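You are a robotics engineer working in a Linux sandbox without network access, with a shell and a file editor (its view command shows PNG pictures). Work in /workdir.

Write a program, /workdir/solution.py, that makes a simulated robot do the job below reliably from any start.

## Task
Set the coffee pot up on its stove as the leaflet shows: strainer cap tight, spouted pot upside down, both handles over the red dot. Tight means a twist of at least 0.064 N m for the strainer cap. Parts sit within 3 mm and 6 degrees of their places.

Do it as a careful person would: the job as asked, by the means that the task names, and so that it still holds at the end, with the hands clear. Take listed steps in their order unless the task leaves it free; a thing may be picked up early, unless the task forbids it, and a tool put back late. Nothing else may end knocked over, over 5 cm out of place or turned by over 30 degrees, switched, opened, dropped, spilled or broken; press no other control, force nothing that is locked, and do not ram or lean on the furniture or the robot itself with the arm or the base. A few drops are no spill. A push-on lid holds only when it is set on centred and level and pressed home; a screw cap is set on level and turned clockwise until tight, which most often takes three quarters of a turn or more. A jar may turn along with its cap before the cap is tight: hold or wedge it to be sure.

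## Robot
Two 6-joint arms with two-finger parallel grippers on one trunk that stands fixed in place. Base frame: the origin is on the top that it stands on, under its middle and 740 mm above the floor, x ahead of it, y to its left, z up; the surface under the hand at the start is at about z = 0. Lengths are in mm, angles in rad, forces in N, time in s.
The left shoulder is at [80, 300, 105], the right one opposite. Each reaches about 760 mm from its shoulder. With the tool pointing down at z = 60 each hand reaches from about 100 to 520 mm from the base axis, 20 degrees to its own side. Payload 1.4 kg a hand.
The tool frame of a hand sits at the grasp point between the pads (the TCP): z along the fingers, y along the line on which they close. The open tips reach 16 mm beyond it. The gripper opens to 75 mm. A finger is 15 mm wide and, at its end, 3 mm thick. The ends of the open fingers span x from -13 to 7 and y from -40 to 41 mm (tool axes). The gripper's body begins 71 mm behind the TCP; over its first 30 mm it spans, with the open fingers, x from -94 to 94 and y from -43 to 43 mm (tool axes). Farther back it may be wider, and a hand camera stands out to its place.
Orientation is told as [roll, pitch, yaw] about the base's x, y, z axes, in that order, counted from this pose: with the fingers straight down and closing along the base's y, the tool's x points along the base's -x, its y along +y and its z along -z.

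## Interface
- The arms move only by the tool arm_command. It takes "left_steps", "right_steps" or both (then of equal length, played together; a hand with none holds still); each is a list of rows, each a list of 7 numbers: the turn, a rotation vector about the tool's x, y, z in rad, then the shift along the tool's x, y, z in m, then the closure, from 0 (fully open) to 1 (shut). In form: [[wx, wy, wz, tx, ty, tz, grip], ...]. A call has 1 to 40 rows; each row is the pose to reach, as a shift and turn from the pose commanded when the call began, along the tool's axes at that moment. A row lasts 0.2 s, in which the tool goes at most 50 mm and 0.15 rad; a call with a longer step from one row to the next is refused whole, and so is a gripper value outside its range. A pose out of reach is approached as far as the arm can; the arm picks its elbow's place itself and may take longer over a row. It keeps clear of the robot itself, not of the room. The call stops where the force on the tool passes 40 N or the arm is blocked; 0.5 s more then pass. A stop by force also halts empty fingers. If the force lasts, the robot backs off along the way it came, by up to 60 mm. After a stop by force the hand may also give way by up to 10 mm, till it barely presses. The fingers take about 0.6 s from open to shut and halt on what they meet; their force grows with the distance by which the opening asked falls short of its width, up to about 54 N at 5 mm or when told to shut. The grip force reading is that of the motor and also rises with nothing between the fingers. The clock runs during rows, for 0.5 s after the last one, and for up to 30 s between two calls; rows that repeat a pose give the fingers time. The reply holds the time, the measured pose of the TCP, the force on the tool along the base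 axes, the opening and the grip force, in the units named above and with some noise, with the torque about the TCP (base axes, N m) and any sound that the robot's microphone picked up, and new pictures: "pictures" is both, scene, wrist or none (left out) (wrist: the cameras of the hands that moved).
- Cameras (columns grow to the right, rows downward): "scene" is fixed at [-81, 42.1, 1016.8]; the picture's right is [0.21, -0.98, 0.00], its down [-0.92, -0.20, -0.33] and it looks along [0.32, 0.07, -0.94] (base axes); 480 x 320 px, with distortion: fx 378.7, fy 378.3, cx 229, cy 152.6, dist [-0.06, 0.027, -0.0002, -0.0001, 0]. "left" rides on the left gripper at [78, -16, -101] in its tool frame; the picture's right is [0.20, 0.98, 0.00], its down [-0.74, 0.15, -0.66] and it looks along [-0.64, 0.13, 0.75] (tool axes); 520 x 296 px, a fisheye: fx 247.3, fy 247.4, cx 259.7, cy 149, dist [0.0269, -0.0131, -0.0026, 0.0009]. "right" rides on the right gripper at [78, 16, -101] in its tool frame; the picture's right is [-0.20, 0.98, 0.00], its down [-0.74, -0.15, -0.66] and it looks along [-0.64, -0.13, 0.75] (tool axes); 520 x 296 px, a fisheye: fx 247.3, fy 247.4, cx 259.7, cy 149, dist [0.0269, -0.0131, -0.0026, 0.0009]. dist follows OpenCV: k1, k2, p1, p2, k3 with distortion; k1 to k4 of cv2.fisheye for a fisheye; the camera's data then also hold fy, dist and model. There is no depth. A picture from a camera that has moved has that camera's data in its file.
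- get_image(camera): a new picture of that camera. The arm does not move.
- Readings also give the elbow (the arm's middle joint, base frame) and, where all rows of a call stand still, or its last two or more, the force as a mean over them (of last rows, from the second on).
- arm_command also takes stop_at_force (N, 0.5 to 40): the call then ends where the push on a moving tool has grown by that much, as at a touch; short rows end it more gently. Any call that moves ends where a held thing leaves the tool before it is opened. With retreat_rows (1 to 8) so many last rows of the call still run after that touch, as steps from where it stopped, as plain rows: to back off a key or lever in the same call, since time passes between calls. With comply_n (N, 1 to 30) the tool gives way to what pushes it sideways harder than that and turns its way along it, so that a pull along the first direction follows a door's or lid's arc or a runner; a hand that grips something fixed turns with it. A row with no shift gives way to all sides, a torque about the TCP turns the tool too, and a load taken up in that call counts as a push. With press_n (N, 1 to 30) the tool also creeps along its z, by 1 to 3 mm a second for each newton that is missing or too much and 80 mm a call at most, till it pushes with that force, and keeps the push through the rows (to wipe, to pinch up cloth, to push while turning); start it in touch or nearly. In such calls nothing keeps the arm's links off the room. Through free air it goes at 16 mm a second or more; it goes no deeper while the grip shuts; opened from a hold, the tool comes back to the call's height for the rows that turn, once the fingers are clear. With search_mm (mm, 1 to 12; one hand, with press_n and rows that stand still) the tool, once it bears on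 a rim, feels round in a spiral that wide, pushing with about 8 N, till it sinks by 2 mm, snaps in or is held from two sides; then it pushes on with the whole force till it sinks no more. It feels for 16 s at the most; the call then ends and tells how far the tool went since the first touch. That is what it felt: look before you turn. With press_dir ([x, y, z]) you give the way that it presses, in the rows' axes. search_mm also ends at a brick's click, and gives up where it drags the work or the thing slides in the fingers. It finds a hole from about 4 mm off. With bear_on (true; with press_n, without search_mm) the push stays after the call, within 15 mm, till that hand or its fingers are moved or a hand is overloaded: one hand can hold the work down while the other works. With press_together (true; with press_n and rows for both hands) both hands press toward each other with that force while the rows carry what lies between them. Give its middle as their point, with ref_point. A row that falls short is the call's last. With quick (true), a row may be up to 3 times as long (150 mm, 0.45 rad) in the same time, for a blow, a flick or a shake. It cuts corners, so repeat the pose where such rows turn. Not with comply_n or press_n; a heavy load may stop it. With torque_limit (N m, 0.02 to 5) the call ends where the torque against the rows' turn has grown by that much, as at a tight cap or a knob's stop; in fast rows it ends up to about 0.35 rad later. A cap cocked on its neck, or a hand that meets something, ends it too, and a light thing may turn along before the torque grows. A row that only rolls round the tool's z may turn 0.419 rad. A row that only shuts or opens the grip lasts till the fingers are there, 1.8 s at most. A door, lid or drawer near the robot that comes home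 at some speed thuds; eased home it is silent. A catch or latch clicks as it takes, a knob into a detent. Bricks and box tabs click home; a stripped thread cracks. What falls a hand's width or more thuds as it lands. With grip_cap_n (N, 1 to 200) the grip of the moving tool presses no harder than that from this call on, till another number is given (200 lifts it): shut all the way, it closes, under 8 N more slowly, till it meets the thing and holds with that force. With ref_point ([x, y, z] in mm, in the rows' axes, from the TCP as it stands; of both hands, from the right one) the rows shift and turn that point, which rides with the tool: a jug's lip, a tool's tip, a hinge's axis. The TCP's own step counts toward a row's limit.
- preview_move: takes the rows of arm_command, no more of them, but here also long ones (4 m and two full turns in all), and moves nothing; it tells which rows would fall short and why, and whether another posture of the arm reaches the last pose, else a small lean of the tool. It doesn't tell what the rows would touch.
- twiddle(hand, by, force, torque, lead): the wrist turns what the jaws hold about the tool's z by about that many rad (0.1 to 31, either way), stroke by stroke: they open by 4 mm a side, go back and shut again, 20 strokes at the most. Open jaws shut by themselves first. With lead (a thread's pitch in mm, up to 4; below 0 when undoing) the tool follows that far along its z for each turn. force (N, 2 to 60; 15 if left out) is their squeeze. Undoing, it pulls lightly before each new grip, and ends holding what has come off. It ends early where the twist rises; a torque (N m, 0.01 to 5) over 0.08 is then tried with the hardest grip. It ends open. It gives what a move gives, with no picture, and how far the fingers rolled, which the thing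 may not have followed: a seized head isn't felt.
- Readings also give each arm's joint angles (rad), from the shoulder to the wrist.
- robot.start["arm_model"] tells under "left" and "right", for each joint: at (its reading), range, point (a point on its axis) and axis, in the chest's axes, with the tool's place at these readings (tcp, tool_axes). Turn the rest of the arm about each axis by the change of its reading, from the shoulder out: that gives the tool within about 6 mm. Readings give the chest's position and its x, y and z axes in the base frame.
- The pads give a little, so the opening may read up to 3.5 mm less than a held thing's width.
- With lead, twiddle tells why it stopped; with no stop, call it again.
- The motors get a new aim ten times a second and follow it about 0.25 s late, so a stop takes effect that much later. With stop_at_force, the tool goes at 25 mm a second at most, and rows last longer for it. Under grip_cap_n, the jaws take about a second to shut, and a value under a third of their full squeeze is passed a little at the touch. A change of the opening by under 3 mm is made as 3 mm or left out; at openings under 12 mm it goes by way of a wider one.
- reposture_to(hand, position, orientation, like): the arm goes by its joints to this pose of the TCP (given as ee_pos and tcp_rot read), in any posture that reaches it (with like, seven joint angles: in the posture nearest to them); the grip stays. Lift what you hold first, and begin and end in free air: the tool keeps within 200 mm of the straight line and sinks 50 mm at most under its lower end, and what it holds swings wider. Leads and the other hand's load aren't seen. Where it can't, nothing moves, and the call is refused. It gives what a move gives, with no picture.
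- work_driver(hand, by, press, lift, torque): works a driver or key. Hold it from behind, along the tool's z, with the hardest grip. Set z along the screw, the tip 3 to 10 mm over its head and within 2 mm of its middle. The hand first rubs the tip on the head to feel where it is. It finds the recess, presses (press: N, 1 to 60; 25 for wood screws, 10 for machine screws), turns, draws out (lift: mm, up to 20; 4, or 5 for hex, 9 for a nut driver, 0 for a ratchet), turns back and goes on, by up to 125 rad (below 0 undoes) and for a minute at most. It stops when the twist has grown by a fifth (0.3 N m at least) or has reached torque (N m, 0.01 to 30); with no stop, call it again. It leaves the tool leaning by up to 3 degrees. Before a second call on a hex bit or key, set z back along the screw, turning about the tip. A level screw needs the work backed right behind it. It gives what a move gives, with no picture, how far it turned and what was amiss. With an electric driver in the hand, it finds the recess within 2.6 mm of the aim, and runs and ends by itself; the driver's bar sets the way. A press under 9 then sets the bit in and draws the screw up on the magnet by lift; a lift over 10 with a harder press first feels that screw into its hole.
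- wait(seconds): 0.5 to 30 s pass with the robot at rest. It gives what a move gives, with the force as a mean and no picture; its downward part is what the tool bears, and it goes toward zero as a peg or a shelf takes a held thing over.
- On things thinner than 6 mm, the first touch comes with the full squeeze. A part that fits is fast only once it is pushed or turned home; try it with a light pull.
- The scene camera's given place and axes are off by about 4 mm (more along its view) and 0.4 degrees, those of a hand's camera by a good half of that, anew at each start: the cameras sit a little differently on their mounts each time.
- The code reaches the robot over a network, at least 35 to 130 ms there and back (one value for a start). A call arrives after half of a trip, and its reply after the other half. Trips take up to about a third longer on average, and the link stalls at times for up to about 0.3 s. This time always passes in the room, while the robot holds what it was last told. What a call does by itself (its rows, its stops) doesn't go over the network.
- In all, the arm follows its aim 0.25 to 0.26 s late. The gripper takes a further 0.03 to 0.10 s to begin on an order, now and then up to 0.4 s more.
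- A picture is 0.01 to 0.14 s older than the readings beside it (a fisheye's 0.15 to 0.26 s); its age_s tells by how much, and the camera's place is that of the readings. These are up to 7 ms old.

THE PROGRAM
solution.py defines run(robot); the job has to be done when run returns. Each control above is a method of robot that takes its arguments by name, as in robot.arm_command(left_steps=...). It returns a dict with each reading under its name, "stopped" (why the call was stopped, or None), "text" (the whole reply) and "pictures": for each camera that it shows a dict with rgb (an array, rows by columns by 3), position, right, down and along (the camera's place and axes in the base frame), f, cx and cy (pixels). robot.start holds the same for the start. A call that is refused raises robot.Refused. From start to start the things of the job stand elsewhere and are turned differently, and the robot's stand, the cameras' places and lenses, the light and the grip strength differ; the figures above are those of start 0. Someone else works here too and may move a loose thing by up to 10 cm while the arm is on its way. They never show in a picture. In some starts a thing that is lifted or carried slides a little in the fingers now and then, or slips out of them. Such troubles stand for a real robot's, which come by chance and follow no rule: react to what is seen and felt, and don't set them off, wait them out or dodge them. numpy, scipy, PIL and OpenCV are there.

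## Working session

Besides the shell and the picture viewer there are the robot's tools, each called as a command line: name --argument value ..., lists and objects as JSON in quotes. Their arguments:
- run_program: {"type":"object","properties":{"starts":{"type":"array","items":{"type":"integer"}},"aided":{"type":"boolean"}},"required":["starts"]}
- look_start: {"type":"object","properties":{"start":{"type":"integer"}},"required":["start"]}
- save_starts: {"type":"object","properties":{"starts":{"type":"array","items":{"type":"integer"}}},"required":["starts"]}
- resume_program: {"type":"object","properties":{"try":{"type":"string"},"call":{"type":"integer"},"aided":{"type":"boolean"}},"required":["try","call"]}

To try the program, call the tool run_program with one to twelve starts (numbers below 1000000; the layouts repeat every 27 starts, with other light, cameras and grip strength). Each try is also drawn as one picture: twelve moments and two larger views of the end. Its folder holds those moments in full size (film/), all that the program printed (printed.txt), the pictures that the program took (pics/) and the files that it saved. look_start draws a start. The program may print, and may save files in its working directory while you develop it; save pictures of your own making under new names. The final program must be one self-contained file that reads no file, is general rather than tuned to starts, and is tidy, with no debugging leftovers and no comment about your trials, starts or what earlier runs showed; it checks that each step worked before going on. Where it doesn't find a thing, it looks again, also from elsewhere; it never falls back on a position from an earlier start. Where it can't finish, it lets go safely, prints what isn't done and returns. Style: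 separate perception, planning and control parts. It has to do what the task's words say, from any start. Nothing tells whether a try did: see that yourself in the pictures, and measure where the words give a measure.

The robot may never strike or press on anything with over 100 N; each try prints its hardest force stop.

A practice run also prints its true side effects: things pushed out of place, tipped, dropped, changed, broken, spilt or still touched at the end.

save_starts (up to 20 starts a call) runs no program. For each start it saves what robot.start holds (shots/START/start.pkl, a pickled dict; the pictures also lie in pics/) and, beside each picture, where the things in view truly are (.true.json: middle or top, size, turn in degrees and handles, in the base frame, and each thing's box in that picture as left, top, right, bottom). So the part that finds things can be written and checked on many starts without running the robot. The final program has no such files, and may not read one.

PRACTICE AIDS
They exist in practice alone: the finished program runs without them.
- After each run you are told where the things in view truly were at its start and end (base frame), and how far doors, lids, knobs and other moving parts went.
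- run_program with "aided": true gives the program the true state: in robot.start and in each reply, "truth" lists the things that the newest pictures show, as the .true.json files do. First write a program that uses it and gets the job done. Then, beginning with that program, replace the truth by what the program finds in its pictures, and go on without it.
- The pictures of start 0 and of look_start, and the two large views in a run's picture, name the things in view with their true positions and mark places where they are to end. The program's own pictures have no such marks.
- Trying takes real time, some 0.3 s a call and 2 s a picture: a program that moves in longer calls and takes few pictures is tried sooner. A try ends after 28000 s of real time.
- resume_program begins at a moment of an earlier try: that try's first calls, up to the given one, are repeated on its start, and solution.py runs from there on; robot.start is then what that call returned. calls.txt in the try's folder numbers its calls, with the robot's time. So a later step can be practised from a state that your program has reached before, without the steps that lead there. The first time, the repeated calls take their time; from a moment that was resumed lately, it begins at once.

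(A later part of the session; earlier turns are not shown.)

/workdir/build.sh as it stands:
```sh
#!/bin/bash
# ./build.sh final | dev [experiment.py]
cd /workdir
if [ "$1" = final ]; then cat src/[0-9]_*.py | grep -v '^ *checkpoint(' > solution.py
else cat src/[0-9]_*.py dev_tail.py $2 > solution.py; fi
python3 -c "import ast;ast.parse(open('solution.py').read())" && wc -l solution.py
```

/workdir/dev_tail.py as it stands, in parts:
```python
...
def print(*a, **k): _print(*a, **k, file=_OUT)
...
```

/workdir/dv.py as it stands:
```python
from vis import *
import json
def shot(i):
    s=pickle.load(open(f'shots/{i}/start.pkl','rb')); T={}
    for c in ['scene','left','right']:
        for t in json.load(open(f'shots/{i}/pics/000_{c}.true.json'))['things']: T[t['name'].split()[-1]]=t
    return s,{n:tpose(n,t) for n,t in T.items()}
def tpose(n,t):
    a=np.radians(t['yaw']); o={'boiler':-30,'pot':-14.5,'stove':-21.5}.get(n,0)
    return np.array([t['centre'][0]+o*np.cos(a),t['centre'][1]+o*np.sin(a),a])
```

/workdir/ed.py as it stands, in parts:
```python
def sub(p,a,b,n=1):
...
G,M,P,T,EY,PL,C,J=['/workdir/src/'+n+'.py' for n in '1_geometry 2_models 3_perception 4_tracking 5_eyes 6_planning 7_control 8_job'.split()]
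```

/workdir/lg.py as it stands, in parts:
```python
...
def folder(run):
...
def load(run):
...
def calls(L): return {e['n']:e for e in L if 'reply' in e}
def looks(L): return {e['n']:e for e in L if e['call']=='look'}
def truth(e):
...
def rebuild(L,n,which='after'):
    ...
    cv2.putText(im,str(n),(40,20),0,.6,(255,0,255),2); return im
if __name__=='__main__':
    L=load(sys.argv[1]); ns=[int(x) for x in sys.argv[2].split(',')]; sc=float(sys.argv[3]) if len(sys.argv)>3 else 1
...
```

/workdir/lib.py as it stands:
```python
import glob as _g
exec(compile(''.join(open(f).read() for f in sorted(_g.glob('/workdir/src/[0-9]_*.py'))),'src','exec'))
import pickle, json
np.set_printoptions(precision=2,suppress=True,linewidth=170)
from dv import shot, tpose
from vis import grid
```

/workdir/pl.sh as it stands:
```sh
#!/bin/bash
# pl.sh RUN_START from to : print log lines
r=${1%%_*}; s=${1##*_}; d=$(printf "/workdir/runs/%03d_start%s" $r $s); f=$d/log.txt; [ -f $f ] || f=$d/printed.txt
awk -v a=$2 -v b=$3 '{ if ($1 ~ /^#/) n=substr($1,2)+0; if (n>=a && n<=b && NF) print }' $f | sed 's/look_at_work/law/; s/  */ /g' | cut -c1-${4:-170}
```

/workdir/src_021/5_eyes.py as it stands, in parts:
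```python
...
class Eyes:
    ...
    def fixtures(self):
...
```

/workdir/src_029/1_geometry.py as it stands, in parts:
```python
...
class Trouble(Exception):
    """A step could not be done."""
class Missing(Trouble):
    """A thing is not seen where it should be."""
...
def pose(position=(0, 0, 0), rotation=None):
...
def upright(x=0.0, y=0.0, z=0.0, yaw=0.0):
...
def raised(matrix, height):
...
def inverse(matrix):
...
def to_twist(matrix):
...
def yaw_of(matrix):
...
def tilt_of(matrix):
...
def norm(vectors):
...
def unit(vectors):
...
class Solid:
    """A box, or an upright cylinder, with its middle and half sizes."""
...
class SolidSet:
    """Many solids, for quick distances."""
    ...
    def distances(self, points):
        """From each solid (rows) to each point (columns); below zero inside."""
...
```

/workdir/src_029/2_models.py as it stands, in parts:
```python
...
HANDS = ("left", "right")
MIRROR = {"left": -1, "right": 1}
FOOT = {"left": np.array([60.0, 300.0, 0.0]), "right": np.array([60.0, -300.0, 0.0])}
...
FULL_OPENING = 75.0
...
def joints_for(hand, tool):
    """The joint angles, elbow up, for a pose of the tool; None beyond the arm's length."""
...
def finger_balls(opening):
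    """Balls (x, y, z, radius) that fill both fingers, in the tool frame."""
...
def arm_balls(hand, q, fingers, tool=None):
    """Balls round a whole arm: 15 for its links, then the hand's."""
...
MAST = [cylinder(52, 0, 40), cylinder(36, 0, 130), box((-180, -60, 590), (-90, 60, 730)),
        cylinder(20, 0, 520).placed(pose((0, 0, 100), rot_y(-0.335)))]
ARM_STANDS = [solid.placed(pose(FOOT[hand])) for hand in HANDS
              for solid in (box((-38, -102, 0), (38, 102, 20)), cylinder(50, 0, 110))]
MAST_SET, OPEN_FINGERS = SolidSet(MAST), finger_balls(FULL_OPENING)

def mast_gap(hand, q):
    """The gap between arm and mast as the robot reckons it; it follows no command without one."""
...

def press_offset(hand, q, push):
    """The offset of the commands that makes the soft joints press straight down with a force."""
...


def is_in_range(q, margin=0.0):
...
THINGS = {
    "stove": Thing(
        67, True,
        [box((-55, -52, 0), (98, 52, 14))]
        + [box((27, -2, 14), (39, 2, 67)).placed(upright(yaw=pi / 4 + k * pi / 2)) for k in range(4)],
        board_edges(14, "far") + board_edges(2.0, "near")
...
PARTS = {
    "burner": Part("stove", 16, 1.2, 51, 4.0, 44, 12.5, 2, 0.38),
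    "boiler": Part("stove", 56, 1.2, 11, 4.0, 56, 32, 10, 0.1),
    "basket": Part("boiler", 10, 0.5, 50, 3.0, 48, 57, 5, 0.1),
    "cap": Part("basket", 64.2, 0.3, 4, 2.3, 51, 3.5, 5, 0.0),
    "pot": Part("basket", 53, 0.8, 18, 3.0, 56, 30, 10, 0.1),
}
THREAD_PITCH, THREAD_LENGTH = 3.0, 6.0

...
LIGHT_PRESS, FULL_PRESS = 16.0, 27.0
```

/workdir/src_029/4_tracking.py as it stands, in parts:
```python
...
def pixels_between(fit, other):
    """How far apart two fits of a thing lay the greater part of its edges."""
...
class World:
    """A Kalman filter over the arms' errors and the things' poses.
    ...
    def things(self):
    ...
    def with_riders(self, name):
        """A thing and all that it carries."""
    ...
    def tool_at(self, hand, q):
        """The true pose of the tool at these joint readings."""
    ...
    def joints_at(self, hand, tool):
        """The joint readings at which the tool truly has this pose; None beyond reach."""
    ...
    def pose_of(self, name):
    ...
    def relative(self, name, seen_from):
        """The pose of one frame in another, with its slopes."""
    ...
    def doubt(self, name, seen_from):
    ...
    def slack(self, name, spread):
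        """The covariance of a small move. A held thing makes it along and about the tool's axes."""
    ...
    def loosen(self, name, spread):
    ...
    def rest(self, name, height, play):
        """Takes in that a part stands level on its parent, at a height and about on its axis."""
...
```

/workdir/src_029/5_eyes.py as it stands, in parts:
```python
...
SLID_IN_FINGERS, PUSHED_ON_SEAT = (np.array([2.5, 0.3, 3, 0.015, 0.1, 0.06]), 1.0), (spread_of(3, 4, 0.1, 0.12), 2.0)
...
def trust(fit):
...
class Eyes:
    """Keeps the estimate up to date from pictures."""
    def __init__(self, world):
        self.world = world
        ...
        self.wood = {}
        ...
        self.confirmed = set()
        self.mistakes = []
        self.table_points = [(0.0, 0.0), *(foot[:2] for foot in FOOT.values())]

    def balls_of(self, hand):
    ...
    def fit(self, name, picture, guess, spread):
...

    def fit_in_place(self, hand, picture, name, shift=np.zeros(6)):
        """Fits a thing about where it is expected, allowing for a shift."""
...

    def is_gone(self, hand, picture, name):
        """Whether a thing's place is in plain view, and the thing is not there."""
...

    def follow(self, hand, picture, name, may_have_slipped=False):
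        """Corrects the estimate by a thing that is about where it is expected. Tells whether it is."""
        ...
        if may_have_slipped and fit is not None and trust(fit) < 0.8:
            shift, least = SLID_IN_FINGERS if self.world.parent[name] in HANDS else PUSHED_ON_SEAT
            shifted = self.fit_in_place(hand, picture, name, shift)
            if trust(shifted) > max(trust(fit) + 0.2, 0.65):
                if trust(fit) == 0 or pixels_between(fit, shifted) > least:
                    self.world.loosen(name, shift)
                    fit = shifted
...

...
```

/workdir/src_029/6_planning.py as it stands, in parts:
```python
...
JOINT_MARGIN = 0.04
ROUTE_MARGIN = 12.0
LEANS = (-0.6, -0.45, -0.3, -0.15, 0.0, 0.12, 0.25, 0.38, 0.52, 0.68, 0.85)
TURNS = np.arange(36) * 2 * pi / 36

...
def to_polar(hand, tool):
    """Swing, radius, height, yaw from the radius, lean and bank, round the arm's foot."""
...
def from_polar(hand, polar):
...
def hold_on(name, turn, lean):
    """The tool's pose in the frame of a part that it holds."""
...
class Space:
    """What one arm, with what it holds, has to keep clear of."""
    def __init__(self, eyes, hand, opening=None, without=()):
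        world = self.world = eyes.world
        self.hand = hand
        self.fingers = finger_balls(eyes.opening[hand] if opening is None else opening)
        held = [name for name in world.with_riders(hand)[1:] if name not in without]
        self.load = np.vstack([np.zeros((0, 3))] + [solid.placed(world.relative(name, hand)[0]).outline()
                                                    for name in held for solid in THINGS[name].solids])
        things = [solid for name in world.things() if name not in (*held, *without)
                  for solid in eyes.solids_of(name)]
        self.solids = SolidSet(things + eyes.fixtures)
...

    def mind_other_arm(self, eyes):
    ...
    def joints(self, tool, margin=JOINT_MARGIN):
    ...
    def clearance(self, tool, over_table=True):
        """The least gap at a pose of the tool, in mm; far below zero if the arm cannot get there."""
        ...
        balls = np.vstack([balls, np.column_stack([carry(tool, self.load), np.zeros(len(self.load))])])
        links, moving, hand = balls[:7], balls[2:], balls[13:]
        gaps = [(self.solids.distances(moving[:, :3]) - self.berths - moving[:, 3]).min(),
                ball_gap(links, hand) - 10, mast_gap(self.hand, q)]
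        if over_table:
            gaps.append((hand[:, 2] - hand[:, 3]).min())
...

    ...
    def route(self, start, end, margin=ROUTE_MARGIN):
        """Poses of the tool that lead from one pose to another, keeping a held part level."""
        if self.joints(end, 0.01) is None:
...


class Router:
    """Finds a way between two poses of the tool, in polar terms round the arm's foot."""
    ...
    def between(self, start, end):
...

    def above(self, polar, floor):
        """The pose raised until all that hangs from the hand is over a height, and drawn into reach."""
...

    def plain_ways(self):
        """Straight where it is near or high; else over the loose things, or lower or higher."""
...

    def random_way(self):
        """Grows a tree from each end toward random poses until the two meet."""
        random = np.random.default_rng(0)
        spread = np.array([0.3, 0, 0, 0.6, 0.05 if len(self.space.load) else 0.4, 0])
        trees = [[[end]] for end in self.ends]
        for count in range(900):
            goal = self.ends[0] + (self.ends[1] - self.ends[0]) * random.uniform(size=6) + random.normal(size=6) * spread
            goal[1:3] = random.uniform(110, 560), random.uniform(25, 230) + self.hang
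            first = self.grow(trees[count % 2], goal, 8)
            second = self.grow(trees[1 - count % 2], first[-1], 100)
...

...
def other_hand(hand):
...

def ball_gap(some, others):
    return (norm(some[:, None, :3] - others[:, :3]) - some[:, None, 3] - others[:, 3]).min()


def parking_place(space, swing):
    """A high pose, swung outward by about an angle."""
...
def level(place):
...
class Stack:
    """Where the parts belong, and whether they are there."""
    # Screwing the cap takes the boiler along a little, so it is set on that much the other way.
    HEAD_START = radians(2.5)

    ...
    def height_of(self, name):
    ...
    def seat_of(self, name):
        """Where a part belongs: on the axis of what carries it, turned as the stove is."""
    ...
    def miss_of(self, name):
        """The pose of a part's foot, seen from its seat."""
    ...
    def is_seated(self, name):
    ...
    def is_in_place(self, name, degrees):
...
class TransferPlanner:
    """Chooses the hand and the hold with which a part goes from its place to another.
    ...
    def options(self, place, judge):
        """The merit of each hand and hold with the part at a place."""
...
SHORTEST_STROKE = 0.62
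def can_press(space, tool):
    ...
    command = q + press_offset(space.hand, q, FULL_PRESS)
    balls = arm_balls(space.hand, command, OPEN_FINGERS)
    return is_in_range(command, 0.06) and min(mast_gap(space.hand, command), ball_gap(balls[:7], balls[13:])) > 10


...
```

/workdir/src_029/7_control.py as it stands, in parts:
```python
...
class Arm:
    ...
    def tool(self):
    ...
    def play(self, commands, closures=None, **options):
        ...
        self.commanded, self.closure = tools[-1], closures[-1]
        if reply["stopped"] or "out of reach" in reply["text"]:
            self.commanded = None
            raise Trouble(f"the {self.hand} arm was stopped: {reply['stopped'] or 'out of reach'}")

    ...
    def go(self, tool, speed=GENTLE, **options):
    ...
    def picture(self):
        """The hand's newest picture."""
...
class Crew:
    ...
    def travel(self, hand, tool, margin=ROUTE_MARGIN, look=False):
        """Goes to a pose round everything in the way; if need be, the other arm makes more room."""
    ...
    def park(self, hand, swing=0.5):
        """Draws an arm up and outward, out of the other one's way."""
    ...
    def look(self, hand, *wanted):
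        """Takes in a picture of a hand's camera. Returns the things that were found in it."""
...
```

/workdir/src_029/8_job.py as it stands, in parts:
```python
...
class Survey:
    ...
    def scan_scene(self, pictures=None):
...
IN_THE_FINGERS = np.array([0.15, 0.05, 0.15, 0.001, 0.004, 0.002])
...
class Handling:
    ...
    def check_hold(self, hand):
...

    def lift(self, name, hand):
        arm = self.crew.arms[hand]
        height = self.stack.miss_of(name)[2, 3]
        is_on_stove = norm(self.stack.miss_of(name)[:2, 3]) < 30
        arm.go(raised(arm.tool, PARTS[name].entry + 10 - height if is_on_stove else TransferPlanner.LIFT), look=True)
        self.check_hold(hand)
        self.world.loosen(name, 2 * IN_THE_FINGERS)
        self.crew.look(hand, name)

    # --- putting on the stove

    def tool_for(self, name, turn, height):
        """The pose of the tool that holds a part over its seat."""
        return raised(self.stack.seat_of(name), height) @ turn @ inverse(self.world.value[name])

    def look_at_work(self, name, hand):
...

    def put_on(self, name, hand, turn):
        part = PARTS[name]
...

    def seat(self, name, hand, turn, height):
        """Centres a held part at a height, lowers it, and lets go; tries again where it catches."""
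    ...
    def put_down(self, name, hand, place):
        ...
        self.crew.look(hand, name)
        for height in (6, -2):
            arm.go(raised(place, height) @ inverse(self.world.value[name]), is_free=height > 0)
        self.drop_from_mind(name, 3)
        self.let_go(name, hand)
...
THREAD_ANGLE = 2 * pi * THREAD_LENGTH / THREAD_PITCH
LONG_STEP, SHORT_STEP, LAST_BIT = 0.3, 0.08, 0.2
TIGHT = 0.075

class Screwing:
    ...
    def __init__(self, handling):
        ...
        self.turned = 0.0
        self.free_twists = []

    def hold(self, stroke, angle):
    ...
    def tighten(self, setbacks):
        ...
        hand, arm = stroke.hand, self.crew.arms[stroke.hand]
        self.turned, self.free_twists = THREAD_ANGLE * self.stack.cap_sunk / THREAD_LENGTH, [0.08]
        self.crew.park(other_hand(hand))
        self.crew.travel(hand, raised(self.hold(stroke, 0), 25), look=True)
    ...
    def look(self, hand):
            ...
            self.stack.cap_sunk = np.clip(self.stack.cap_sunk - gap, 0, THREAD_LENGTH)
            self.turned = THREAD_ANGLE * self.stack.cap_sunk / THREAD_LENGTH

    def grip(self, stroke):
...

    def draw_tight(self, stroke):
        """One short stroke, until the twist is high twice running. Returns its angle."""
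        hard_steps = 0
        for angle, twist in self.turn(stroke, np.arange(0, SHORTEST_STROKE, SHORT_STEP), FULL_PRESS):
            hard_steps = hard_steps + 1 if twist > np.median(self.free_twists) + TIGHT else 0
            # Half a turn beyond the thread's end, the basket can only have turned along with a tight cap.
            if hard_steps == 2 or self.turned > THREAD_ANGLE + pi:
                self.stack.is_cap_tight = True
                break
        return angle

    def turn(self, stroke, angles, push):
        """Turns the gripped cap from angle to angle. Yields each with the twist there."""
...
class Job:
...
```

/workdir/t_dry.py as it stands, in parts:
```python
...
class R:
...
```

View /workdir/runs/029_start11/film/04_262s.png

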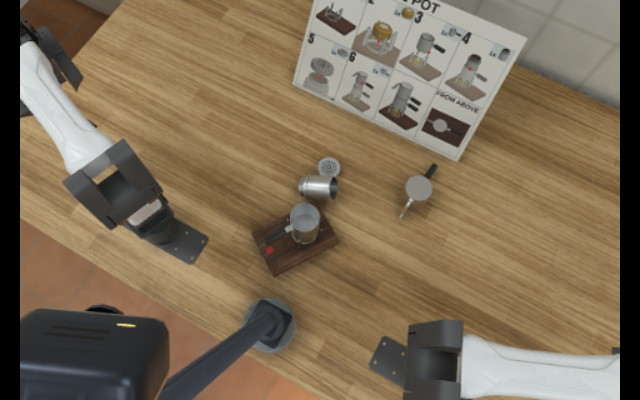

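```bash
cd /workdir && ./pl.sh 29_13 54 68 200; echo; ./pl.sh 29_13 94 106 200; echo; ./pl.sh 29_0 190 215 220
```

```text
#55 leave_on_stove l boiler | boi 0.95/84/1 sto 0.95/40/1 pot 1.00/24/0 MISS [-0. 0.1 0.1] y-0.1 t-0.0 true [-0.5 0.1 0. ] y2 t0
#55 checkpoint the basket in the boiler
#56 check l basket | bas 0.97/88/1 sto 0.94/48/1 boi 1.00/33/2 
#57 check l basket | bas 0.88/86/1 sto 0.82/50/0 boi 0.87/23/0 
#58 check l basket | bas 0.85/86/1 sto 0.81/48/1 boi 0.08/13/0 
#60 STOP/SOUND stopped in row 3 (left hand): the force on the tool passed its limit at 40 N (the readings are from after the stop); the commanded pose is now the measured one [] grip<bring<place
#60 TROUBLE ('the left arm was stopped: stopped in row 3 (left hand): the force on the tool passed its limit at 40 N (the readings are from after the stop); the commanded pose is now the measured one'
Setback: the left arm was stopped: stopped in row 3 (left hand): the force on the tool passed its limit at 40 N (the readings are from after the stop); the commanded pose is now the measured one
#63 put_down l basket | bas 0.58/69/27 bas 0.94/68/1 
#68 put_down l basket | bas 0.84/86/0 
#68 checkpoint the basket in the boiler

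#95 checkpoint the cap on the basket
#96 check l cap | cap 0.92/64/0 
#97 check l cap | cap 0.77/64/0 
#98 check l cap | cap 0.62/64/2 
#100 grip l cap | cap 0.78/45/1 cap 0.91/45/1 
#101 lift l cap | cap 0.98/46/0 
#101 checkpoint cap held left lean -0.15 merit 32
#101 TROUBLE ('the left arm finds no clear way',) random_way<route<route<travel<put_on<bring
#102 TROUBLE ('the left arm finds no clear way',) random_way<route<route<travel<put_on<bring
Setback: the left arm finds no clear way
#104 put_down l cap | cap 0.87/46/0 

#190 press twist 0.05 lag-twist 0.29 F [1.0, -1.0, 23.1] err [-3.9 2. -4.7]
#191 press twist 0.16 lag-twist 0.32 F [0.6, -1.8, 24.0] err [-4.1 1.8 -4.5]
#192 press twist 0.15 lag-twist 0.45 F [0.7, -1.6, 22.9] err [-3.6 2.3 -5.6]
#195 look l cap | cap 0.94/64/0 sto 0.82/38/0 bas 1.00/19/0 pot 0.96/27/0 MISS [-0.1 0.1 -0.1] y0.0 t0.2 true [ 0. 0. -6.2] y-0 t0
#196 checkpoint the boiler's handle over the dot
#197 straighten l boiler | boi 1.00/20/1 sto 0.98/103/0 bas 1.00/20/1 cap 1.00/64/1 pot 0.98/88/0 MISS [ 0.9 -0.5 0. ] y0.1 t0.0 true [ 1.3 -0.5 0. ] y0 t0
#197 checkpoint the pot on top
#198 check l pot | pot 0.99/88/0 sto 1.00/93/6 boi 1.00/22/0 bas 1.00/21/0 cap 0.81/64/1 
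#199 check l pot | pot 0.98/88/0 sto 0.98/111/4 bas 1.00/21/0 cap 0.50/38/2 
#200 check l pot | pot 0.97/77/0 sto 0.98/89/1 
#201 home_in l pot | pot 0.94/77/2 sto 0.98/89/1 
#203 grip l pot | pot 1.00/48/1 sto 0.96/104/2 
#204 lift l pot | pot 1.00/48/0 sto 0.99/107/0 bas 0.79/19/0 cap 0.31/16/1 
#204 checkpoint pot held left lean -0.30 merit 25
#204 TROUBLE ('the left arm finds no clear way',) random_way<route<route<travel<put_on<bring
#207 law l pot,basket | pot 0.88/47/1 sto 0.84/37/0 cap 0.00/15/0 NOT SEEN {'basket'} MISS [ 3.8 -3.5 30.5] y-0.7 t0.9 true [ 2.9 -3.3 28. ] y0 t1
#207 TROUBLE ('the basket is not where it was',) __init__<put_on<bring<place<work<run
Setback: the basket is not where it was
#209 put_down l pot | pot 0.90/47/0 sto 0.99/79/1 cap 0.65/37/1 
#214 put_down l pot | pot 0.99/88/0 sto 0.95/60/1 cap 0.92/64/0 
```

```bash
cd /workdir && python3 - <<'E'
from lg import *
L=load('29_13'); C=calls(L)
for n in range(56,62):
    r=C[n]['reply']; h='left' if 'left_steps' in C[n]['args'] else 'right'
    print(n,h,C[n]['where'].split('<')[0],r[h+'_ee_pos'],r[h+'_wrist_force'],r[h+'_gripper_width'],r[h+'_joint angles'],r.get('stopped'),truth(C[n]).get('basket'))
print(looks(L)[58]['after']['value']['basket'][:3,3] if 58 in looks(L) else '')
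E
cat dry.sh; wc -l dry*.py
```

```text
56 left reach_for [249.3, 334.4, 144.3] [-1.4, -0.1, -0.3] 74.7 [-0.124, -0.442, 0.0, 2.086, 1.178, 1.723, 0.33] None [277. 350.   0.  68.  89.   0.]
57 left reach_for [266.0, 343.4, 96.6] [2.8, 0.4, 2.1] 74.7 [-0.157, -0.38, 0.0, 2.239, 0.96, 1.712, 0.298] None [277. 350.   0.  68.  89.   0.]
58 left reach_for [274.6, 348.8, 73.1] [1.7, -0.2, 0.1] 74.7 [-0.176, -0.335, 0.0, 2.306, 0.843, 1.709, 0.288] None [277. 350.   0.  68.  89.   0.]
59 left grip [274.5, 349.2, 73.2] [-0.6, -1.3, 0.1] 53.6 [-0.176, -0.333, 0.0, 2.304, 0.843, 1.709, 0.283] None [277. 350.   0.  68.  89.   0.]
60 left grip [278.4, 349.4, 77.1] [-0.3, 0.2, 0.6] 44.0 [-0.175, -0.34, 0.0, 2.297, 0.838, 1.71, 0.283] stopped in row 3 (left hand): the force on the tool passed its limit at 40 N (the readings are from after the stop); the commanded pose is now the measured one [280. 350.   2.  73.  93.   2.]
61 right rise [266.3, -409.1, 230.7] [0.8, 0.0, 0.7] 75.1 [-0.478, -0.326, 0.0, 1.688, 1.306, 1.583, -0.002] None [280. 350.   1.  72.  93.   2.]
[276.41  350.941  -0.047]
export OMP_NUM_THREADS=1; a=("$@"); n=$(( (${#a[@]}+1)/2 ))
(python3 t_dry.py ${a[@]:0:$n} > v/d1.txt 2>&1 &  python3 t_dry.py ${a[@]:$n} > v/d2.txt 2>&1; wait); cat v/d1.txt v/d2.txt | grep -v '^ *$' | cut -c1-230wc: 'dry*.py': No such file or directory
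```

```bash
cd /workdir && cat t_dry.py | head -70; cat >> lg.py <<'E'
def state(run,n):
    """world, eyes, stack at a checkpoint"""
    L=pickle.load(open(folder(run)+'/log.pkl','rb')); e=[e for e in L if e['call']=='checkpoint' and e['n']==n][-1]
    w=World(); w.__dict__.update(e['state']['world']); ey=Eyes(w); ey.__dict__.update(e['state']['eyes']); ey.fixtures=[Solid(*f) for f in e['fixtures']]
    ey.fixtures[:len(MAST)+len(ARM_STANDS)]=MAST+ARM_STANDS
    st=Stack(w); st.__dict__.update(e['state']['stack']); return w,ey,st,e['more']
E
python3 - <<'E'
import re
s=open('/workdir/lg.py').read()
i=s.index("if __name__"); j=s.index("def state(")
open('/workdir/lg.py','w').write(s[:i]+s[j:]+s[i:j])
E
cat > t_way.py <<'E'
from lg import *
import time
for run,n,name in (('29_13',101,'cap'),('29_0',204,'pot')):
    w,ey,st,more=state(run,n); h=w.parent[name]
    end=raised(st.seat_of(name),PARTS[name].entry+14)@more['turn']@inverse(w.value[name])
    sp=Space(ey,h).mind_other_arm(ey); R=Router(sp,w.pose_of(h),end,12)
    print(run,h,R.ends,R.end_gaps,R.hang,'stove',w.pose_of('stove')[:2,3]); print([w.joints_at(h,R.tool_at(p)) for p in R.ends])
    for way in R.plain_ways():
        print([ (p[1:3].round(0).tolist()) for p in way], [ [int(max(sp.clearance(R.tool_at(p)),-99)) for p in R.between(a,b)[::3]] for a,b in zip(way,way[1:])])
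E
python3 t_way.py | cut -c1-330
```

```text
exec(open("lib.py").read())
import time,sys,os
def checkpoint(h,label,**k):
    if 'transfer' in k: t=k['transfer']; OUT.append('%s:%s%.2f/%.0f'%(label[:3],t.hand[0],to_polar('left',t.hold)[4],t.merit))
class R:
    Refused=KeyError
def follow(s,tools,speed,is_free=True,look=False):
    q=s.waypoints(tools); s.world.joints[s.hand]=q[-1]
def set_opening(s,o,rows=3,**k):
    n=s.world.held_by(s.hand) or ('cap' if o==PARTS['cap'].width-10 else None)
    s.eyes.opening[s.hand]=max(o,PARTS[n].width-1) if n else o; s.closure=1-o/75
def press(s,tools,push):
    s.world.joints[s.hand]=s.waypoints(tools)[-1]; return .22 if JOB.screwing.turned+.1>THREAD_ANGLE else .05
Arm.follow,Arm.set_opening,Arm.press_along,Arm.relax=follow,set_opening,press,lambda s:None
def look(s,hand,*w):
    s.world.covariance*=0.01; return set(w)
Crew.look=look
Eyes.unevenness=lambda s,p,n:1.*(n=='boiler')
v0=Crew.view
def view(s,h,n,*a):
    r=v0(s,h,n,*a)
    if r is None: OUT.append('(noview %s %s)'%(h[0],n[:3]))
    return r
Crew.view=view
ps0=plan_stroke
def plan_stroke(e,p,k):
    s=ps0(e,p,k); OUT.append('[screw %s l%.2f %d]'%(s.hand[0],s.lean,s.span*5.73+1)); return s
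r0=Space.route
def why(s,tool):
    q=s.joints(tool,-1); b=arm_balls(s.hand,q,s.fingers,tool); d=s.solids.distances(b[2:,:3])-s.berths-b[2:,3]; i,j=np.unravel_index(d.argmin(),d.shape)
    return '%s c%.0f (solid %d/%d at %s ball %d: %.0f)'%(to_polar(s.hand,tool)[:5].round(2),s.clearance(tool),i,len(d),s.solids.frames[i,:3,3].round(),j+2,d.min())
def route(s,a,b,m=ROUTE_MARGIN):
    try:
        t0=time.time(); r=r0(s,a,b,m)
        if time.time()-t0>.7: OUT.append('{%.1fs}'%(time.time()-t0))
        return r
    except Trouble:
        t='\n    route %s m%d %s -> %s\n'%(s.hand,m,why(s,a),why(s,b))
        if t not in OUT: OUT.append(t)
        raise
Space.route=route
def print2(*a):
    t='\n    !!'+' '.join(map(str,a))[:70]+'\n'
    if t not in OUT: OUT.append(t)
P=print; print=print2
for i in map(int,sys.argv[1:]):
    s,T=shot(i); OUT=[]
    for k in (27,54):
        if os.path.exists(f'shots/{i+k}'): T={**shot(i+k)[1],**T}
    r=R(); r.start=s; JOB=job=Job(r); t0=time.time()
    pic=job.eyes.prepare('scene',s['pictures']['scene'])
    job.eyes.find_leaflet(pic); job.eyes.map_table(pic)
    for n in THINGS: job.world.put(n,None,upright(*T[n][:2],0,T[n][2]),on_table(1,.01))
    job.survey.scan_scene=lambda *a:None
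    job.run()
    P('%2d st(%3d,%4d) %.0fs'%(i,*T['stove'][:2],time.time()-t0),{k:v.round(1).tolist() for k,v in T.items()} if os.environ.get('V') else '',' '.join(OUT),flush=True)
29_13 left [[ -1.985 139.015  44.601  -0.982  -0.156  -0.004]
 [ -0.48  276.956 167.321   2.138  -0.157  -0.007]] [ 0.589 13.245] 19.204781978335703 stove [305.924 168.083]
[array([ 2.263, -0.276,  2.392,  1.141,  1.661, -0.74 ]), array([ 0.241, -0.08 ,  1.768,  1.427,  1.426,  1.865])]
[[139.0, 45.0], [139.0, 104.0], [277.0, 167.0], [277.0, 167.0]] [[12, 33], [32, 1, -17, 0, 1, 16, 39, 51, -99, -99, -99, 43, 47, 29, 8, 10, 14], [14]]
[[139.0, 45.0], [9.0, 129.0], [277.0, 167.0], [277.0, 167.0]] [[6, -5, -32, -99, -99], [-99, -99, -99, -99, -99, -99, -99, -99, -99, -99, -99, -99, -99, -99, -99, 17, 11, 13], [14]]
[[139.0, 45.0], [9.0, 169.0], [277.0, 169.0], [277.0, 167.0]] [[8, 2, -19, -99, -99, -99], [-99, -99, -99, -99, -99, -99, -99, -99, -99, -99, -99, -99, -99, -99, -99, -99, 16, 16], [14]]
[[139.0, 45.0], [139.0, 79.0], [277.0, 167.0], [277.0, 167.0]] [[12], [28, 2, -21, -9, -6, 0, 32, 51, 51, 51, 40, 35, 40, 33, 12, 7, 12], [14]]
[[139.0, 45.0], [9.0, 219.0], [147.0, 219.0], [277.0, 167.0]] [[9, 7, -99, -99, -99, -99, -99], [-99, -99, -99, -99, -99, -99, -99, -99, -99, -99, -99, -99, -99, -99, -99, -99, -99], [-99, -99, -99, 22]]
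29_0 left [[ -0.894 437.885  66.777   1.904  -0.296   0.012]
 [ -1.047 293.933 196.991  -2.136  -0.3     0.005]] [19.552 13.643] 46.225319430818054 stove [211.173  45.609]
[array([0.725, 0.551, 1.411, 1.097, 1.324, 1.715]), array([ 1.402, -0.079,  1.678,  1.41 ,  1.91 , -1.814])]
[[438.0, 67.0], [438.0, 131.0], [294.0, 197.0], [294.0, 197.0]] [[31, 40], [38, -99, -99, -99, -99, -99, -99, -99, -99, -99, -99, -99, 9, 14], [14]]
[[438.0, 67.0], [423.0, 156.0], [294.0, 197.0], [294.0, 197.0]] [[31, 40, 41], [40, -99, -99, -99, -99, -99, -99, -99, -99, -99, -99, -99, 12], [14]]
[[438.0, 67.0], [308.0, 196.0], [294.0, 197.0], [294.0, 197.0]] [[28, 43, 31, 19, 3, 13], [-99, -99, -99, -99, -99, -99, -99, -99, -99, -99, -99, -99, 14], [14]]
[[438.0, 67.0], [438.0, 106.0], [294.0, 197.0], [294.0, 197.0]] [[30, 40], [39, -99, -99, -99, -99, -99, -99, -99, -99, -99, -99, -99, 7, 14], [14]]
[[438.0, 67.0], [308.0, 246.0], [164.0, 246.0], [294.0, 197.0]] [[29, 43, 43, 31, 19, -99, -99], [-99, -99, -99, -99, -99, -99, -99, -99, -99, -99, -99, -99, -99, -99], [-99, -99, -99, 22]]
```

```bash
cd /workdir && cat ed.py; cat > /tmp/p1.py <<'E'
from ed import *
# --- body gap, barred postures
between(M,'MAST_SET, OPEN_FINGERS','def press_offset','''MAST_SET, STAND_SET, OPEN_FINGERS = SolidSet(MAST), SolidSet(ARM_STANDS), finger_balls(FULL_OPENING)


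def ball_gap(some, others):
    return (norm(some[:, None, :3] - others[:, :3]) - some[:, None, 3] - others[:, 3]).min()


def body_gap(hand, q):
    """The gap between an arm and the robot as the robot reckons it; it follows no command without one."""
    balls = arm_balls(hand, q, OPEN_FINGERS)
    return min((MAST_SET.distances(balls[2:, :3]) - balls[2:, 3]).min(),
               (STAND_SET.distances(balls[13:, :3]) - balls[13:, 3]).min() - 12,
               ball_gap(balls[:7], balls[13:]) - 10)


''')
between(PL,'def ball_gap','def parking_place','')
sub(PL,'''        links, moving, hand = balls[:7], balls[2:], balls[13:]
        gaps = [(self.solids.distances(moving[:, :3]) - self.berths - moving[:, 3]).min(),
                ball_gap(links, hand) - 10, mast_gap(self.hand, q)]
''','''        moving, hand = balls[2:], balls[13:]
        gaps = [(self.solids.distances(moving[:, :3]) - self.berths - moving[:, 3]).min(), body_gap(self.hand, q),
                *(100 * norm(q - barred) - 25 for barred in self.barred)]
        if len(self.load):
            gaps.append(ball_gap(balls[:7], hand) - 10)
''')
sub(PL,'''    balls = arm_balls(space.hand, command, OPEN_FINGERS)
    return is_in_range(command, 0.06) and min(mast_gap(space.hand, command), ball_gap(balls[:7], balls[13:])) > 10
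''','''    return is_in_range(command, 0.06) and body_gap(space.hand, command) > 8
''')
sub(PL,'''        self.hand = hand
        self.fingers''','''        self.hand, self.barred = hand, eyes.barred[hand]
        self.fingers''')
sub(PL,'''                                                    for name in held for solid in THINGS[name].solids])
''','''                                                    for name in held for solid in THINGS[name].solids])
        self.load = np.vstack([self.load, self.load - SLIDING_ROOM * world.pose_of(hand)[2, :3]])
''')
sub(PL,'''ROUTE_MARGIN = 12.0
''','''ROUTE_MARGIN = 12.0
SLIDING_ROOM = 10.0
''')
sub(EY,'''        self.mistakes = []
''','''        self.mistakes = []
        self.barred = {hand: [] for hand in HANDS}
''')
sub(C,'''        if reply["stopped"] or "out of reach" in reply["text"]:
            self.commanded = None
''','''        if "would meet" in reply["text"]:
            self.eyes.barred[self.hand].append(commands[-1])
        if reply["stopped"] or "out of reach" in reply["text"]:
            self.commanded = None
''')
# --- router: ease the lean
between(PL,'    def above(self, polar, floor)','    def random_way','''    def above(self, polar, floor, tilt):
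        """The pose raised until all that hangs from the hand is over a height, and drawn into reach."""
        for shift in (0, -15, 15, -30, 30, -45, -60, -80, -100, -130):
            candidate = polar + (0, shift, max(floor + self.hang - polar[2], 0), 0, tilt, 0)
            if self.space.joints(self.tool_at(candidate), 2 * JOINT_MARGIN) is not None:
                break
        return candidate

    def plain_ways(self):
        """Straight where it is near or high; else over the loose things. Tilted a little, the hand gets higher."""
        start, end = self.ends
        if norm(self.tool_at(start)[:3, 3] - self.tool_at(end)[:3, 3]) < 70 or self.ends[:, 2].min() - self.hang > 80:
            yield [start, end]
        for tilt, floor in itertools.product((0, 0.15, 0.3), (82, 110, 150, 60, 200)):
            yield [start, self.above(start, floor, tilt), self.above(end, floor, tilt), end]

''')
sub(PL,'''        spread = np.array([0.3, 0, 0, 0.6, 0.05 if len(self.space.load) else 0.4, 0])
''','''        spread = np.array([0.3, 0, 0, 0.6, 0 if len(self.space.load) else 0.4, 0])
''')
sub(PL,'''            goal[1:3] = random.uniform(110, 560), random.uniform(25, 230) + self.hang
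''','''            goal[1:3] = random.uniform(110, 560), random.uniform(15, 200) + self.hang
            goal[4] += random.uniform(-0.05, 0.25)
''')
sub(PL,'"""Poses of the tool that lead from one pose to another, keeping a held part level."""','"""Poses of the tool that lead from one pose to another, keeping a held part about level."""')
# --- slides
sub(M,'''THREAD_PITCH, THREAD_LENGTH''','''GRIP_DEPTH = {name: THINGS[name].height - part.tip_height for name, part in PARTS.items()}
THREAD_PITCH, THREAD_LENGTH''')
between(EY,'    def fit_in_place','    def is_gone','''    def fit_in_place(self, hand, picture, name, shift=np.zeros(6), sunk=0.0):
        """Fits a thing about where it is expected, or so much lower, allowing for a shift."""
        world, camera = self.world, (hand, "camera")
        picture.pose = world.pose_of(camera)
        spread = world.doubt(name, camera) + world.slack(name, shift)
        return self.fit(name, picture, world.relative(name, camera)[0] @ upright(z=-sunk), spread)

''')
sub(EY,'''            shift, least = SLID_IN_FINGERS if self.world.parent[name] in HANDS else PUSHED_ON_SEAT
            shifted = self.fit_in_place(hand, picture, name, shift)
            if trust(shifted) > max(trust(fit) + 0.2, 0.65):
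                if trust(fit) == 0 or pixels_between(fit, shifted) > least:
''','''            is_held = self.world.parent[name] in HANDS
            shift, least = SLID_IN_FINGERS if is_held else PUSHED_ON_SEAT
            fits = {sunk: self.fit_in_place(hand, picture, name, shift, sunk)
                    for sunk in np.arange(0, GRIP_DEPTH[name] if is_held and trust(fit) < 0.5 else 1, 5)}
            sunk, shifted = max(fits.items(), key=lambda item: trust(item[1]) - 0.004 * item[0])
            if trust(shifted) > max(trust(fit) + 0.2, 0.65):
                if trust(fit) == 0 or pixels_between(fit, shifted) > least:
                    self.world.value[name] = self.world.value[name] @ upright(z=-sunk)
''')
between(J,'    def lift(self, name, hand)','    # --- putting on the stove','''    def lift(self, name, hand):
        """Lifts a part clear. One that slides in the fingers is put down again, for a better hold."""
        arm, place, gripped = self.crew.arms[hand], self.world.pose_of(name), self.world.value[name]
        is_on_stove = norm(self.stack.miss_of(name)[:2, 3]) < 30
        height = PARTS[name].entry + 10 - self.stack.miss_of(name)[2, 3] if is_on_stove else TransferPlanner.LIFT
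        arm.go(raised(arm.tool, height), look=True)
        self.check_hold(hand)
        self.world.loosen(name, 2 * IN_THE_FINGERS)
        is_seen = name in self.crew.look(hand, name)
        if not is_seen or norm((self.world.value[name] - gripped)[:3, 3]) > GRIP_DEPTH[name] / 2:
            if not is_on_stove:
                self.put_down(name, hand, upright(*place[:2, 3], 0, yaw_of(place)))
            raise Trouble(f"the {name} has slid in the fingers")

''')
between(J,'    def put_on(self','    def seat(self','''    def hover(self, name, hand, turn):
        """Brings a part over its seat, so high that it stays clear even if it has slid, and looks."""
        space, entry = self.crew.space(hand), PARTS[name].entry
        tools = [self.tool_for(name, turn, entry + room) for room in np.linspace(min(GRIP_DEPTH[name] + 6, 30), 14, 5)]
        self.crew.travel(hand, next((tool for tool in tools if space.clearance(tool) > 3), tools[-1]), look=True)
        self.world.loosen(name, 2 * IN_THE_FINGERS)
        seen = self.look_at_work(name, hand)
        if name not in seen:
            raise Trouble(f"the {name} cannot be made out in the fingers")
        if not seen & set(self.world.with_riders("stove")):
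            raise Missing("stove")

    def put_on(self, name, hand, turn):
        self.hover(name, hand, turn)
        if norm(self.stack.miss_of(name)[:2, 3]) > 15:
            self.hover(name, hand, turn)
        self.crew.arms[hand].go(self.tool_for(name, turn, PARTS[name].entry + 8), look=True)
        self.look_at_work(name, hand)
        self.seat(name, hand, turn, PARTS[name].entry + 3)

''')
sub(J,'''        for height in (6, -2):
            arm.go(raised(place, height) @ inverse(self.world.value[name]), is_free=height > 0)
''','''        for height in (16, 7, -2):
            target = raised(place, height) @ inverse(self.world.value[name])
            arm.go(target, is_free=False)
            if arm.tool[2, 3] > target[2, 3] + 5:
                break
''')
# --- tightness
sub(J,'''LONG_STEP, SHORT_STEP, LAST_BIT = 0.3, 0.08, 0.2
TIGHT = 0.075''','''LONG_STEP, SHORT_STEP, LAST_BIT = 0.3, 0.08, 0.22
TIGHT = 0.1''')
between(J,'    def draw_tight','    def turn(self','''    def draw_tight(self, stroke):
        """One short stroke past the thread's end, at which the twist has to be high. Returns its angle."""
        angles, twists = zip(*self.turn(stroke, np.arange(0, SHORTEST_STROKE, SHORT_STEP), FULL_PRESS))
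        # Half a turn beyond the thread's end, the basket can only have turned along with a tight cap.
        self.stack.is_cap_tight = (np.mean(twists[-3:]) > np.median(self.free_twists) + TIGHT
                                   or self.turned > THREAD_ANGLE + pi)
        return angles[-1]

''')
sub(J,'''        self.turned, self.free_twists = THREAD_ANGLE * self.stack.cap_sunk / THREAD_LENGTH, [0.08]
''','''        self.turned = THREAD_ANGLE * self.stack.cap_sunk / THREAD_LENGTH
''')
sub(J,'''        self.free_twists = []
''','''        self.free_twists = [0.06]
''')
sub(PL,'HEAD_START = radians(2.5)','HEAD_START = radians(3.5)')
E
cp -r src src_029b; python3 /tmp/p1.py; grep -n "mast_gap" src/* *.py | head
cat > t_sl.py <<'E'
from lg import *
for run,n,name in (('29_12',182,'pot'),('29_12',183,'pot'),('21_5',26,'burner'),('26_5',96,'cap'),('29_9',87,'cap'),('29_0',207,'pot')):
    L=load(run); w,e,h,p=rebuild(L,n,'before'); v=w.pose_of(name)
    r=e.follow(h,p,name,True); print(run,n,r,(w.pose_of(name)-v)[:3,3],np.degrees(tilt_of(w.pose_of(name))).round(1),w.pose_of(name)[:3,3],truth(calls(L)[n]).get(name))
E
python3 t_sl.py
```

```text
def sub(p,a,b,n=1):
    s=open(p).read(); assert s.count(a)>=1,(p,a); open(p,'w').write(s.replace(a,b) if n==0 else s.replace(a,b,n))
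def between(p,a,b,new):
    s=open(p).read(); i=s.index(a); j=s.index(b,i) if b else len(s); open(p,'w').write(s[:i]+new+s[j:])
G,M,P,T,EY,PL,C,J=['/workdir/src/'+n+'.py' for n in '1_geometry 2_models 3_perception 4_tracking 5_eyes 6_planning 7_control 8_job'.split()]
solution.py:291:def mast_gap(hand, q):
solution.py:1187:                ball_gap(links, hand) - 10, mast_gap(self.hand, q)]
solution.py:1522:    return is_in_range(command, 0.06) and min(mast_gap(space.hand, command), ball_gap(balls[:7], balls[13:])) > 10
29_12 182 True [ -1.171  -3.116 -18.872] 0.1 [ 205.648 -197.276    4.738] [ 205.  -197.5    3.    63.    90.     0. ]
29_12 183 True [  3.516  -3.887 -19.362] 3.2 [191.669  39.953 138.615] [190.033  41.644 133.    202.    154.      3.   ]
21_5 26 True [-0.193 -0.564 -1.12 ] 0.5 [168.776  87.889  80.867] [172.  91.  80. 105.  70.   1.]
26_5 96 True [ 0.058  0.119 -3.559] 1.5 [140.909  28.632 144.632] [ 142.   32.  143.  156. -176.    1.]
29_9 87 True [-0.017  0.11   0.023] 0.5 [139.044 -63.04  150.338] [137. -63. 150. 162. -71.   0.]
29_0 207 True [0.083 0.08  0.059] 0.9 [204.886  47.092 149.641] [ 204.92    48.583  147.     209.    -153.       1.   ]
```

```bash
cd /workdir && cat > /tmp/p2.py <<'E'
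from ed import *
between(PL,'    def is_in_place','    def nudge','''    def is_in_place(self, name, degrees):
        """Whether a part is seated, with its handle so near to its aim and the boiler's load near the stove's axis."""
        if not self.is_seated(name) or not THINGS[name].has_yaw:
            return self.is_seated(name)
        off_axis = max(norm(self.world.relative(rider, "stove")[0][:2, 3]) for rider in self.world.with_riders(name))
        return (abs(yaw_of(self.miss_of(name))) < radians(degrees) and (name == "pot" or off_axis < 0.7 * degrees)
                and abs(yaw_of(self.world.relative(name, "stove")[0])) < radians(5))

    def settle(self, released=None):
        """Takes in that the seated parts, and those that were just let go, rest on their seats."""
        for name in PARTS:
            if name == released or (name, released) == ("basket", "cap"):
                self.world.rest(name, self.height_of(name), PARTS[name].play)
            elif self.is_seated(name):
                self.world.rest(name, self.height_of(name), 3 * PARTS[name].play)

''')
E
python3 /tmp/p2.py; cat > t_o8.py <<'E'
from lg import *
import time
for run,name in (('29_8','burner'),('29_13','cap')):
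    L=pickle.load(open(folder(run)+'/log.pkl','rb')); n=[e['n'] for e in L if e['call']=='checkpoint' and name in e['label']][1]
    w,ey,st,more=state(run,n); print(run,n,w.pose_of(name)[:2,3])
    for op in (75,PARTS[name].width+10):
        t0=time.time(); tp=TransferPlanner(ey,name,0,op); picks=tp.options(level(w.pose_of(name)),tp.in_the_open)
        for k,m in sorted(picks.items(),key=lambda x:-x[1])[:6]:
            T=level(w.pose_of(name))@hold_on(name,TURNS[k[1]],k[2]); print(op,k,round(m,1),'body %.0f'%body_gap(k[0],w.joints_at(k[0],T)),'clear %.0f'%tp.wide[k[0]].clearance(T,False))
        print(len(picks),time.time()-t0)
E
python3 t_o8.py; python3 t_way.py | grep -v '^\[\[' | cut -c1-200
```

```text
29_8 22 [135.095 189.241]
75 ('right', 14, 0.52) 9.6 body 8 clear 7
75 ('right', 14, 0.68) 8.3 body 10 clear 7
2 0.8962395191192627
54 ('right', 14, 0.52) 8.6 body 8 clear 5
54 ('right', 14, 0.68) 7.2 body 10 clear 5
2 0.8515927791595459
29_13 91 [  7.453 171.823]
75 ('right', 6, 0.38) 12.6 body 17 clear 17
75 ('right', 7, 0.25) 7.9 body 6 clear 6
75 ('right', 6, 0.25) 7.5 body 4 clear 4
75 ('right', 5, 0.38) 7.4 body 6 clear 6
4 0.8958115577697754
61 ('right', 6, 0.38) 12.6 body 17 clear 17
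61 ('right', 7, 0.25) 7.9 body 6 clear 6
61 ('right', 6, 0.25) 7.5 body 4 clear 4
61 ('right', 5, 0.38) 7.4 body 6 clear 6
4 0.9472131729125977
29_13 left [[ -1.985 139.015  44.601  -0.982  -0.156  -0.004]
 [ -0.48  276.956 167.321   2.138  -0.157  -0.007]] [-2.235  3.529] 29.20478197833571 stove [305.924 168.083]
[array([ 2.263, -0.276,  2.392,  1.141,  1.661, -0.74 ]), array([ 0.241, -0.08 ,  1.768,  1.427,  1.426,  1.865])]
29_0 left [[ -0.894 437.885  66.777   1.904  -0.296   0.012]
 [ -1.047 293.933 196.991  -2.136  -0.3     0.005]] [9.552 4.142] 56.22531943081804 stove [211.173  45.609]
[array([0.725, 0.551, 1.411, 1.097, 1.324, 1.715]), array([ 1.402, -0.079,  1.678,  1.41 ,  1.91 , -1.814])]
```

```bash
cd /workdir && grep -l preview_move *.py | head; cat $(grep -l preview_move e*.py | tail -1); python3 - <<'E'
from lib import *
for i in (8,35,62,13,18,21,25,4,7,14):
    s,T=shot(i); print(i,{k[:3]:v[:2].round(0).tolist() for k,v in T.items()})
E
```

```text
e7.py
def experiment(robot):
    job = Job(robot); crew = job.crew; rnd = np.random.default_rng(1); out = []
    job.survey.scan_scene(robot.start['pictures'])
    for h in HANDS: crew.park(h, 1.2)
    solids = SolidSet(MAST + ARM_STANDS)
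    for h in HANDS:
        arm = crew.arms[h]; m = MIRROR[h]; shown = 0
        start = to_polar(h, arm.commanded)
        while sum(o[0] == h for o in out) < 450:
            kind = rnd.integers(3)
            polar = np.array([m * rnd.uniform(0.9, 2.2), rnd.uniform(130, 520), rnd.uniform(15, 260), rnd.uniform(-2, 2), rnd.uniform(-.6, .9), 0]) if kind else \
                np.array([m * rnd.uniform(-1.2, 1.6), rnd.uniform(50, 200), rnd.uniform(15, 200), rnd.uniform(-2, 2), rnd.uniform(-.8, .9), 0])
            tool = from_polar(h, polar); q = joints_for(h, tool)
            if q is None or (q < JOINT_LOW + .05).any() or (q > JOINT_HIGH - .05).any(): continue
            b = arm_balls(h, q, finger_balls(75), tool)
            gap = min((solids.distances(b[2:, :3]) - b[2:, 3]).min(), ball_gap(b[:7], b[13:]))
            if not -15 < gap < 70: continue
            mid = np.array([m * 0.3, 330, 200, 0, 0.3, 0])
            polars = list(np.linspace(start, mid, 5)[1:]) + list(np.linspace(mid, np.r_[mid[0] + (polar[0] - mid[0]) * .4, max(polar[1], 250), 150, polar[3:]], 5)[1:])
            polars += list(np.linspace(polars[-1], polar, 9)[1:])
            tools = [from_polar(h, p) for p in polars]
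            tw = [to_twist(inverse(arm.commanded) @ t) for t in tools]
            rows = [[*map(float, t[3:]), *map(float, t[:3] / 1000), 0.0] for t in tw]
            try: r = robot.r.preview_move(**{h + '_steps': rows})
            except robot.Refused as x: print('refused', x); out.append((h, None, str(x))); continue
            out.append((h, np.array(tools), r['text']))
            if shown < 6: shown += 1; print(gap, list(r), r['text'][:700])
    _pk.dump(out, open('probe.pkl', 'wb'))
8 {'sto': [226.0, -1.0], 'bur': [138.0, 192.0], 'boi': [346.0, -63.0], 'bas': [37.0, -115.0], 'pot': [250.0, 264.0], 'cap': [76.0, 99.0]}
35 {'sto': [226.0, -1.0], 'bur': [138.0, 192.0], 'boi': [346.0, -63.0], 'bas': [37.0, -115.0], 'pot': [250.0, 264.0], 'cap': [76.0, 99.0]}
62 {'sto': [226.0, -1.0], 'bur': [138.0, 192.0], 'boi': [346.0, -63.0], 'bas': [37.0, -115.0], 'pot': [250.0, 264.0], 'cap': [76.0, 99.0]}
13 {'sto': [305.0, 168.0], 'bur': [379.0, 50.0], 'boi': [158.0, 460.0], 'bas': [277.0, 350.0], 'pot': [273.0, -103.0], 'cap': [7.0, 172.0], 'lea': [573.0, 175.0]}
18 {'sto': [198.0, 32.0], 'bur': [293.0, -137.0], 'boi': [280.0, 448.0], 'bas': [419.0, 414.0], 'pot': [353.0, -293.0], 'cap': [129.0, 200.0], 'lea': [624.0, 87.0]}
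21 {'sto': [153.0, 67.0], 'bur': [308.0, 139.0], 'boi': [390.0, 360.0], 'bas': [307.0, 222.0], 'pot': [367.0, -123.0], 'cap': [155.0, 299.0], 'lea': [580.0, 65.0]}
25 {'sto': [239.0, 179.0], 'bur': [77.0, 84.0], 'boi': [358.0, 92.0], 'bas': [326.0, 417.0], 'pot': [331.0, -106.0], 'cap': [300.0, 552.0], 'lea': [571.0, 21.0]}
4 {'sto': [122.0, -119.0], 'bur': [319.0, -102.0], 'boi': [294.0, 208.0], 'bas': [501.0, 218.0], 'pot': [334.0, -242.0], 'cap': [305.0, 307.0], 'lea': [531.0, -104.0]}
7 {'sto': [179.0, -13.0], 'bur': [447.0, -306.0], 'boi': [409.0, 310.0], 'bas': [133.0, 174.0], 'pot': [297.0, -244.0], 'cap': [218.0, 179.0], 'lea': [522.0, 24.0]}
14 {'sto': [356.0, -103.0], 'bur': [-1.0, -168.0], 'boi': [429.0, -510.0], 'bas': [515.0, -369.0], 'pot': [202.0, -348.0], 'cap': [428.0, -334.0], 'lea': [-40.0, -495.0]}
```

```bash
cd /workdir && cat > e8.py <<'E'
def experiment(robot):
    job = Job(robot); crew = job.crew; rnd = np.random.default_rng(2); out = []
    job.survey.scan_scene(robot.start['pictures'])
    for h in HANDS: crew.park(h, 1.2)
    for h in HANDS:
        arm = crew.arms[h]; m = MIRROR[h]
        start = to_polar(h, arm.commanded)
        while sum(o[0] == h for o in out) < 600:
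            foot = FOOT[h if rnd.uniform() < .55 else other_hand(h)]
            p = foot + (rnd.uniform(-90, 160), np.sign(foot[1]) * rnd.uniform(-190, 60), rnd.uniform(5, 60))
            polar = to_polar(h, pose(p)); polar[3:] = rnd.uniform(-2, 2), rnd.uniform(-.6, .85), 0
            tool = from_polar(h, polar); opening = rnd.choice([75, 58])
            def gaps(T):
                q = joints_for(h, T)
                if not is_in_range(q, .04): return -99, -99
                b = arm_balls(h, q, finger_balls(opening), T)
                return min((STAND_SET.distances(b[13:, :3]) - b[13:, 3]).min(), ball_gap(b[:7], b[13:])), (MAST_SET.distances(b[2:, :3]) - b[2:, 3]).min()
            g = gaps(tool)
            if not -10 < g[0] < 22 or g[1] < 15: continue
            away = np.r_[unit(p[:2] - foot[:2]) * rnd.choice([0, 0.7]), 1]
            top = pose(away * 70) @ tool
            if min(gaps(top)) < g[0] + 15 or min(gaps(top)) < 22: continue
            mid = np.array([m * 0.3, 330, 200, 0, 0.3, 0]); tp = to_polar(h, top)
            polars = list(np.linspace(start, mid, 5)[1:]) + list(np.linspace(mid, np.r_[tp[0], min(max(tp[1], 250), 400), tp[2] + 20, tp[3:]], 7)[1:])
            polars += list(np.linspace(polars[-1], tp, 4)[1:])
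            tools = [from_polar(h, p) for p in polars] + [pose(away * s) @ tool for s in np.linspace(70, 0, 21)[1:]]
            tw = [to_twist(inverse(arm.commanded) @ t) for t in tools]
            rows = [[*map(float, t[3:]), *map(float, t[:3] / 1000), float(1 - opening / 75)] for t in tw]
            try: r = robot.r.preview_move(**{h + '_steps': rows})
            except robot.Refused as x: out.append((h, None, opening, str(x))); continue
            out.append((h, np.array(tools), opening, r['text']))
    _pk.dump(out, open('probe.pkl', 'wb'))
E
./build.sh dev e8.py
```

```text
2468 solution.py
```

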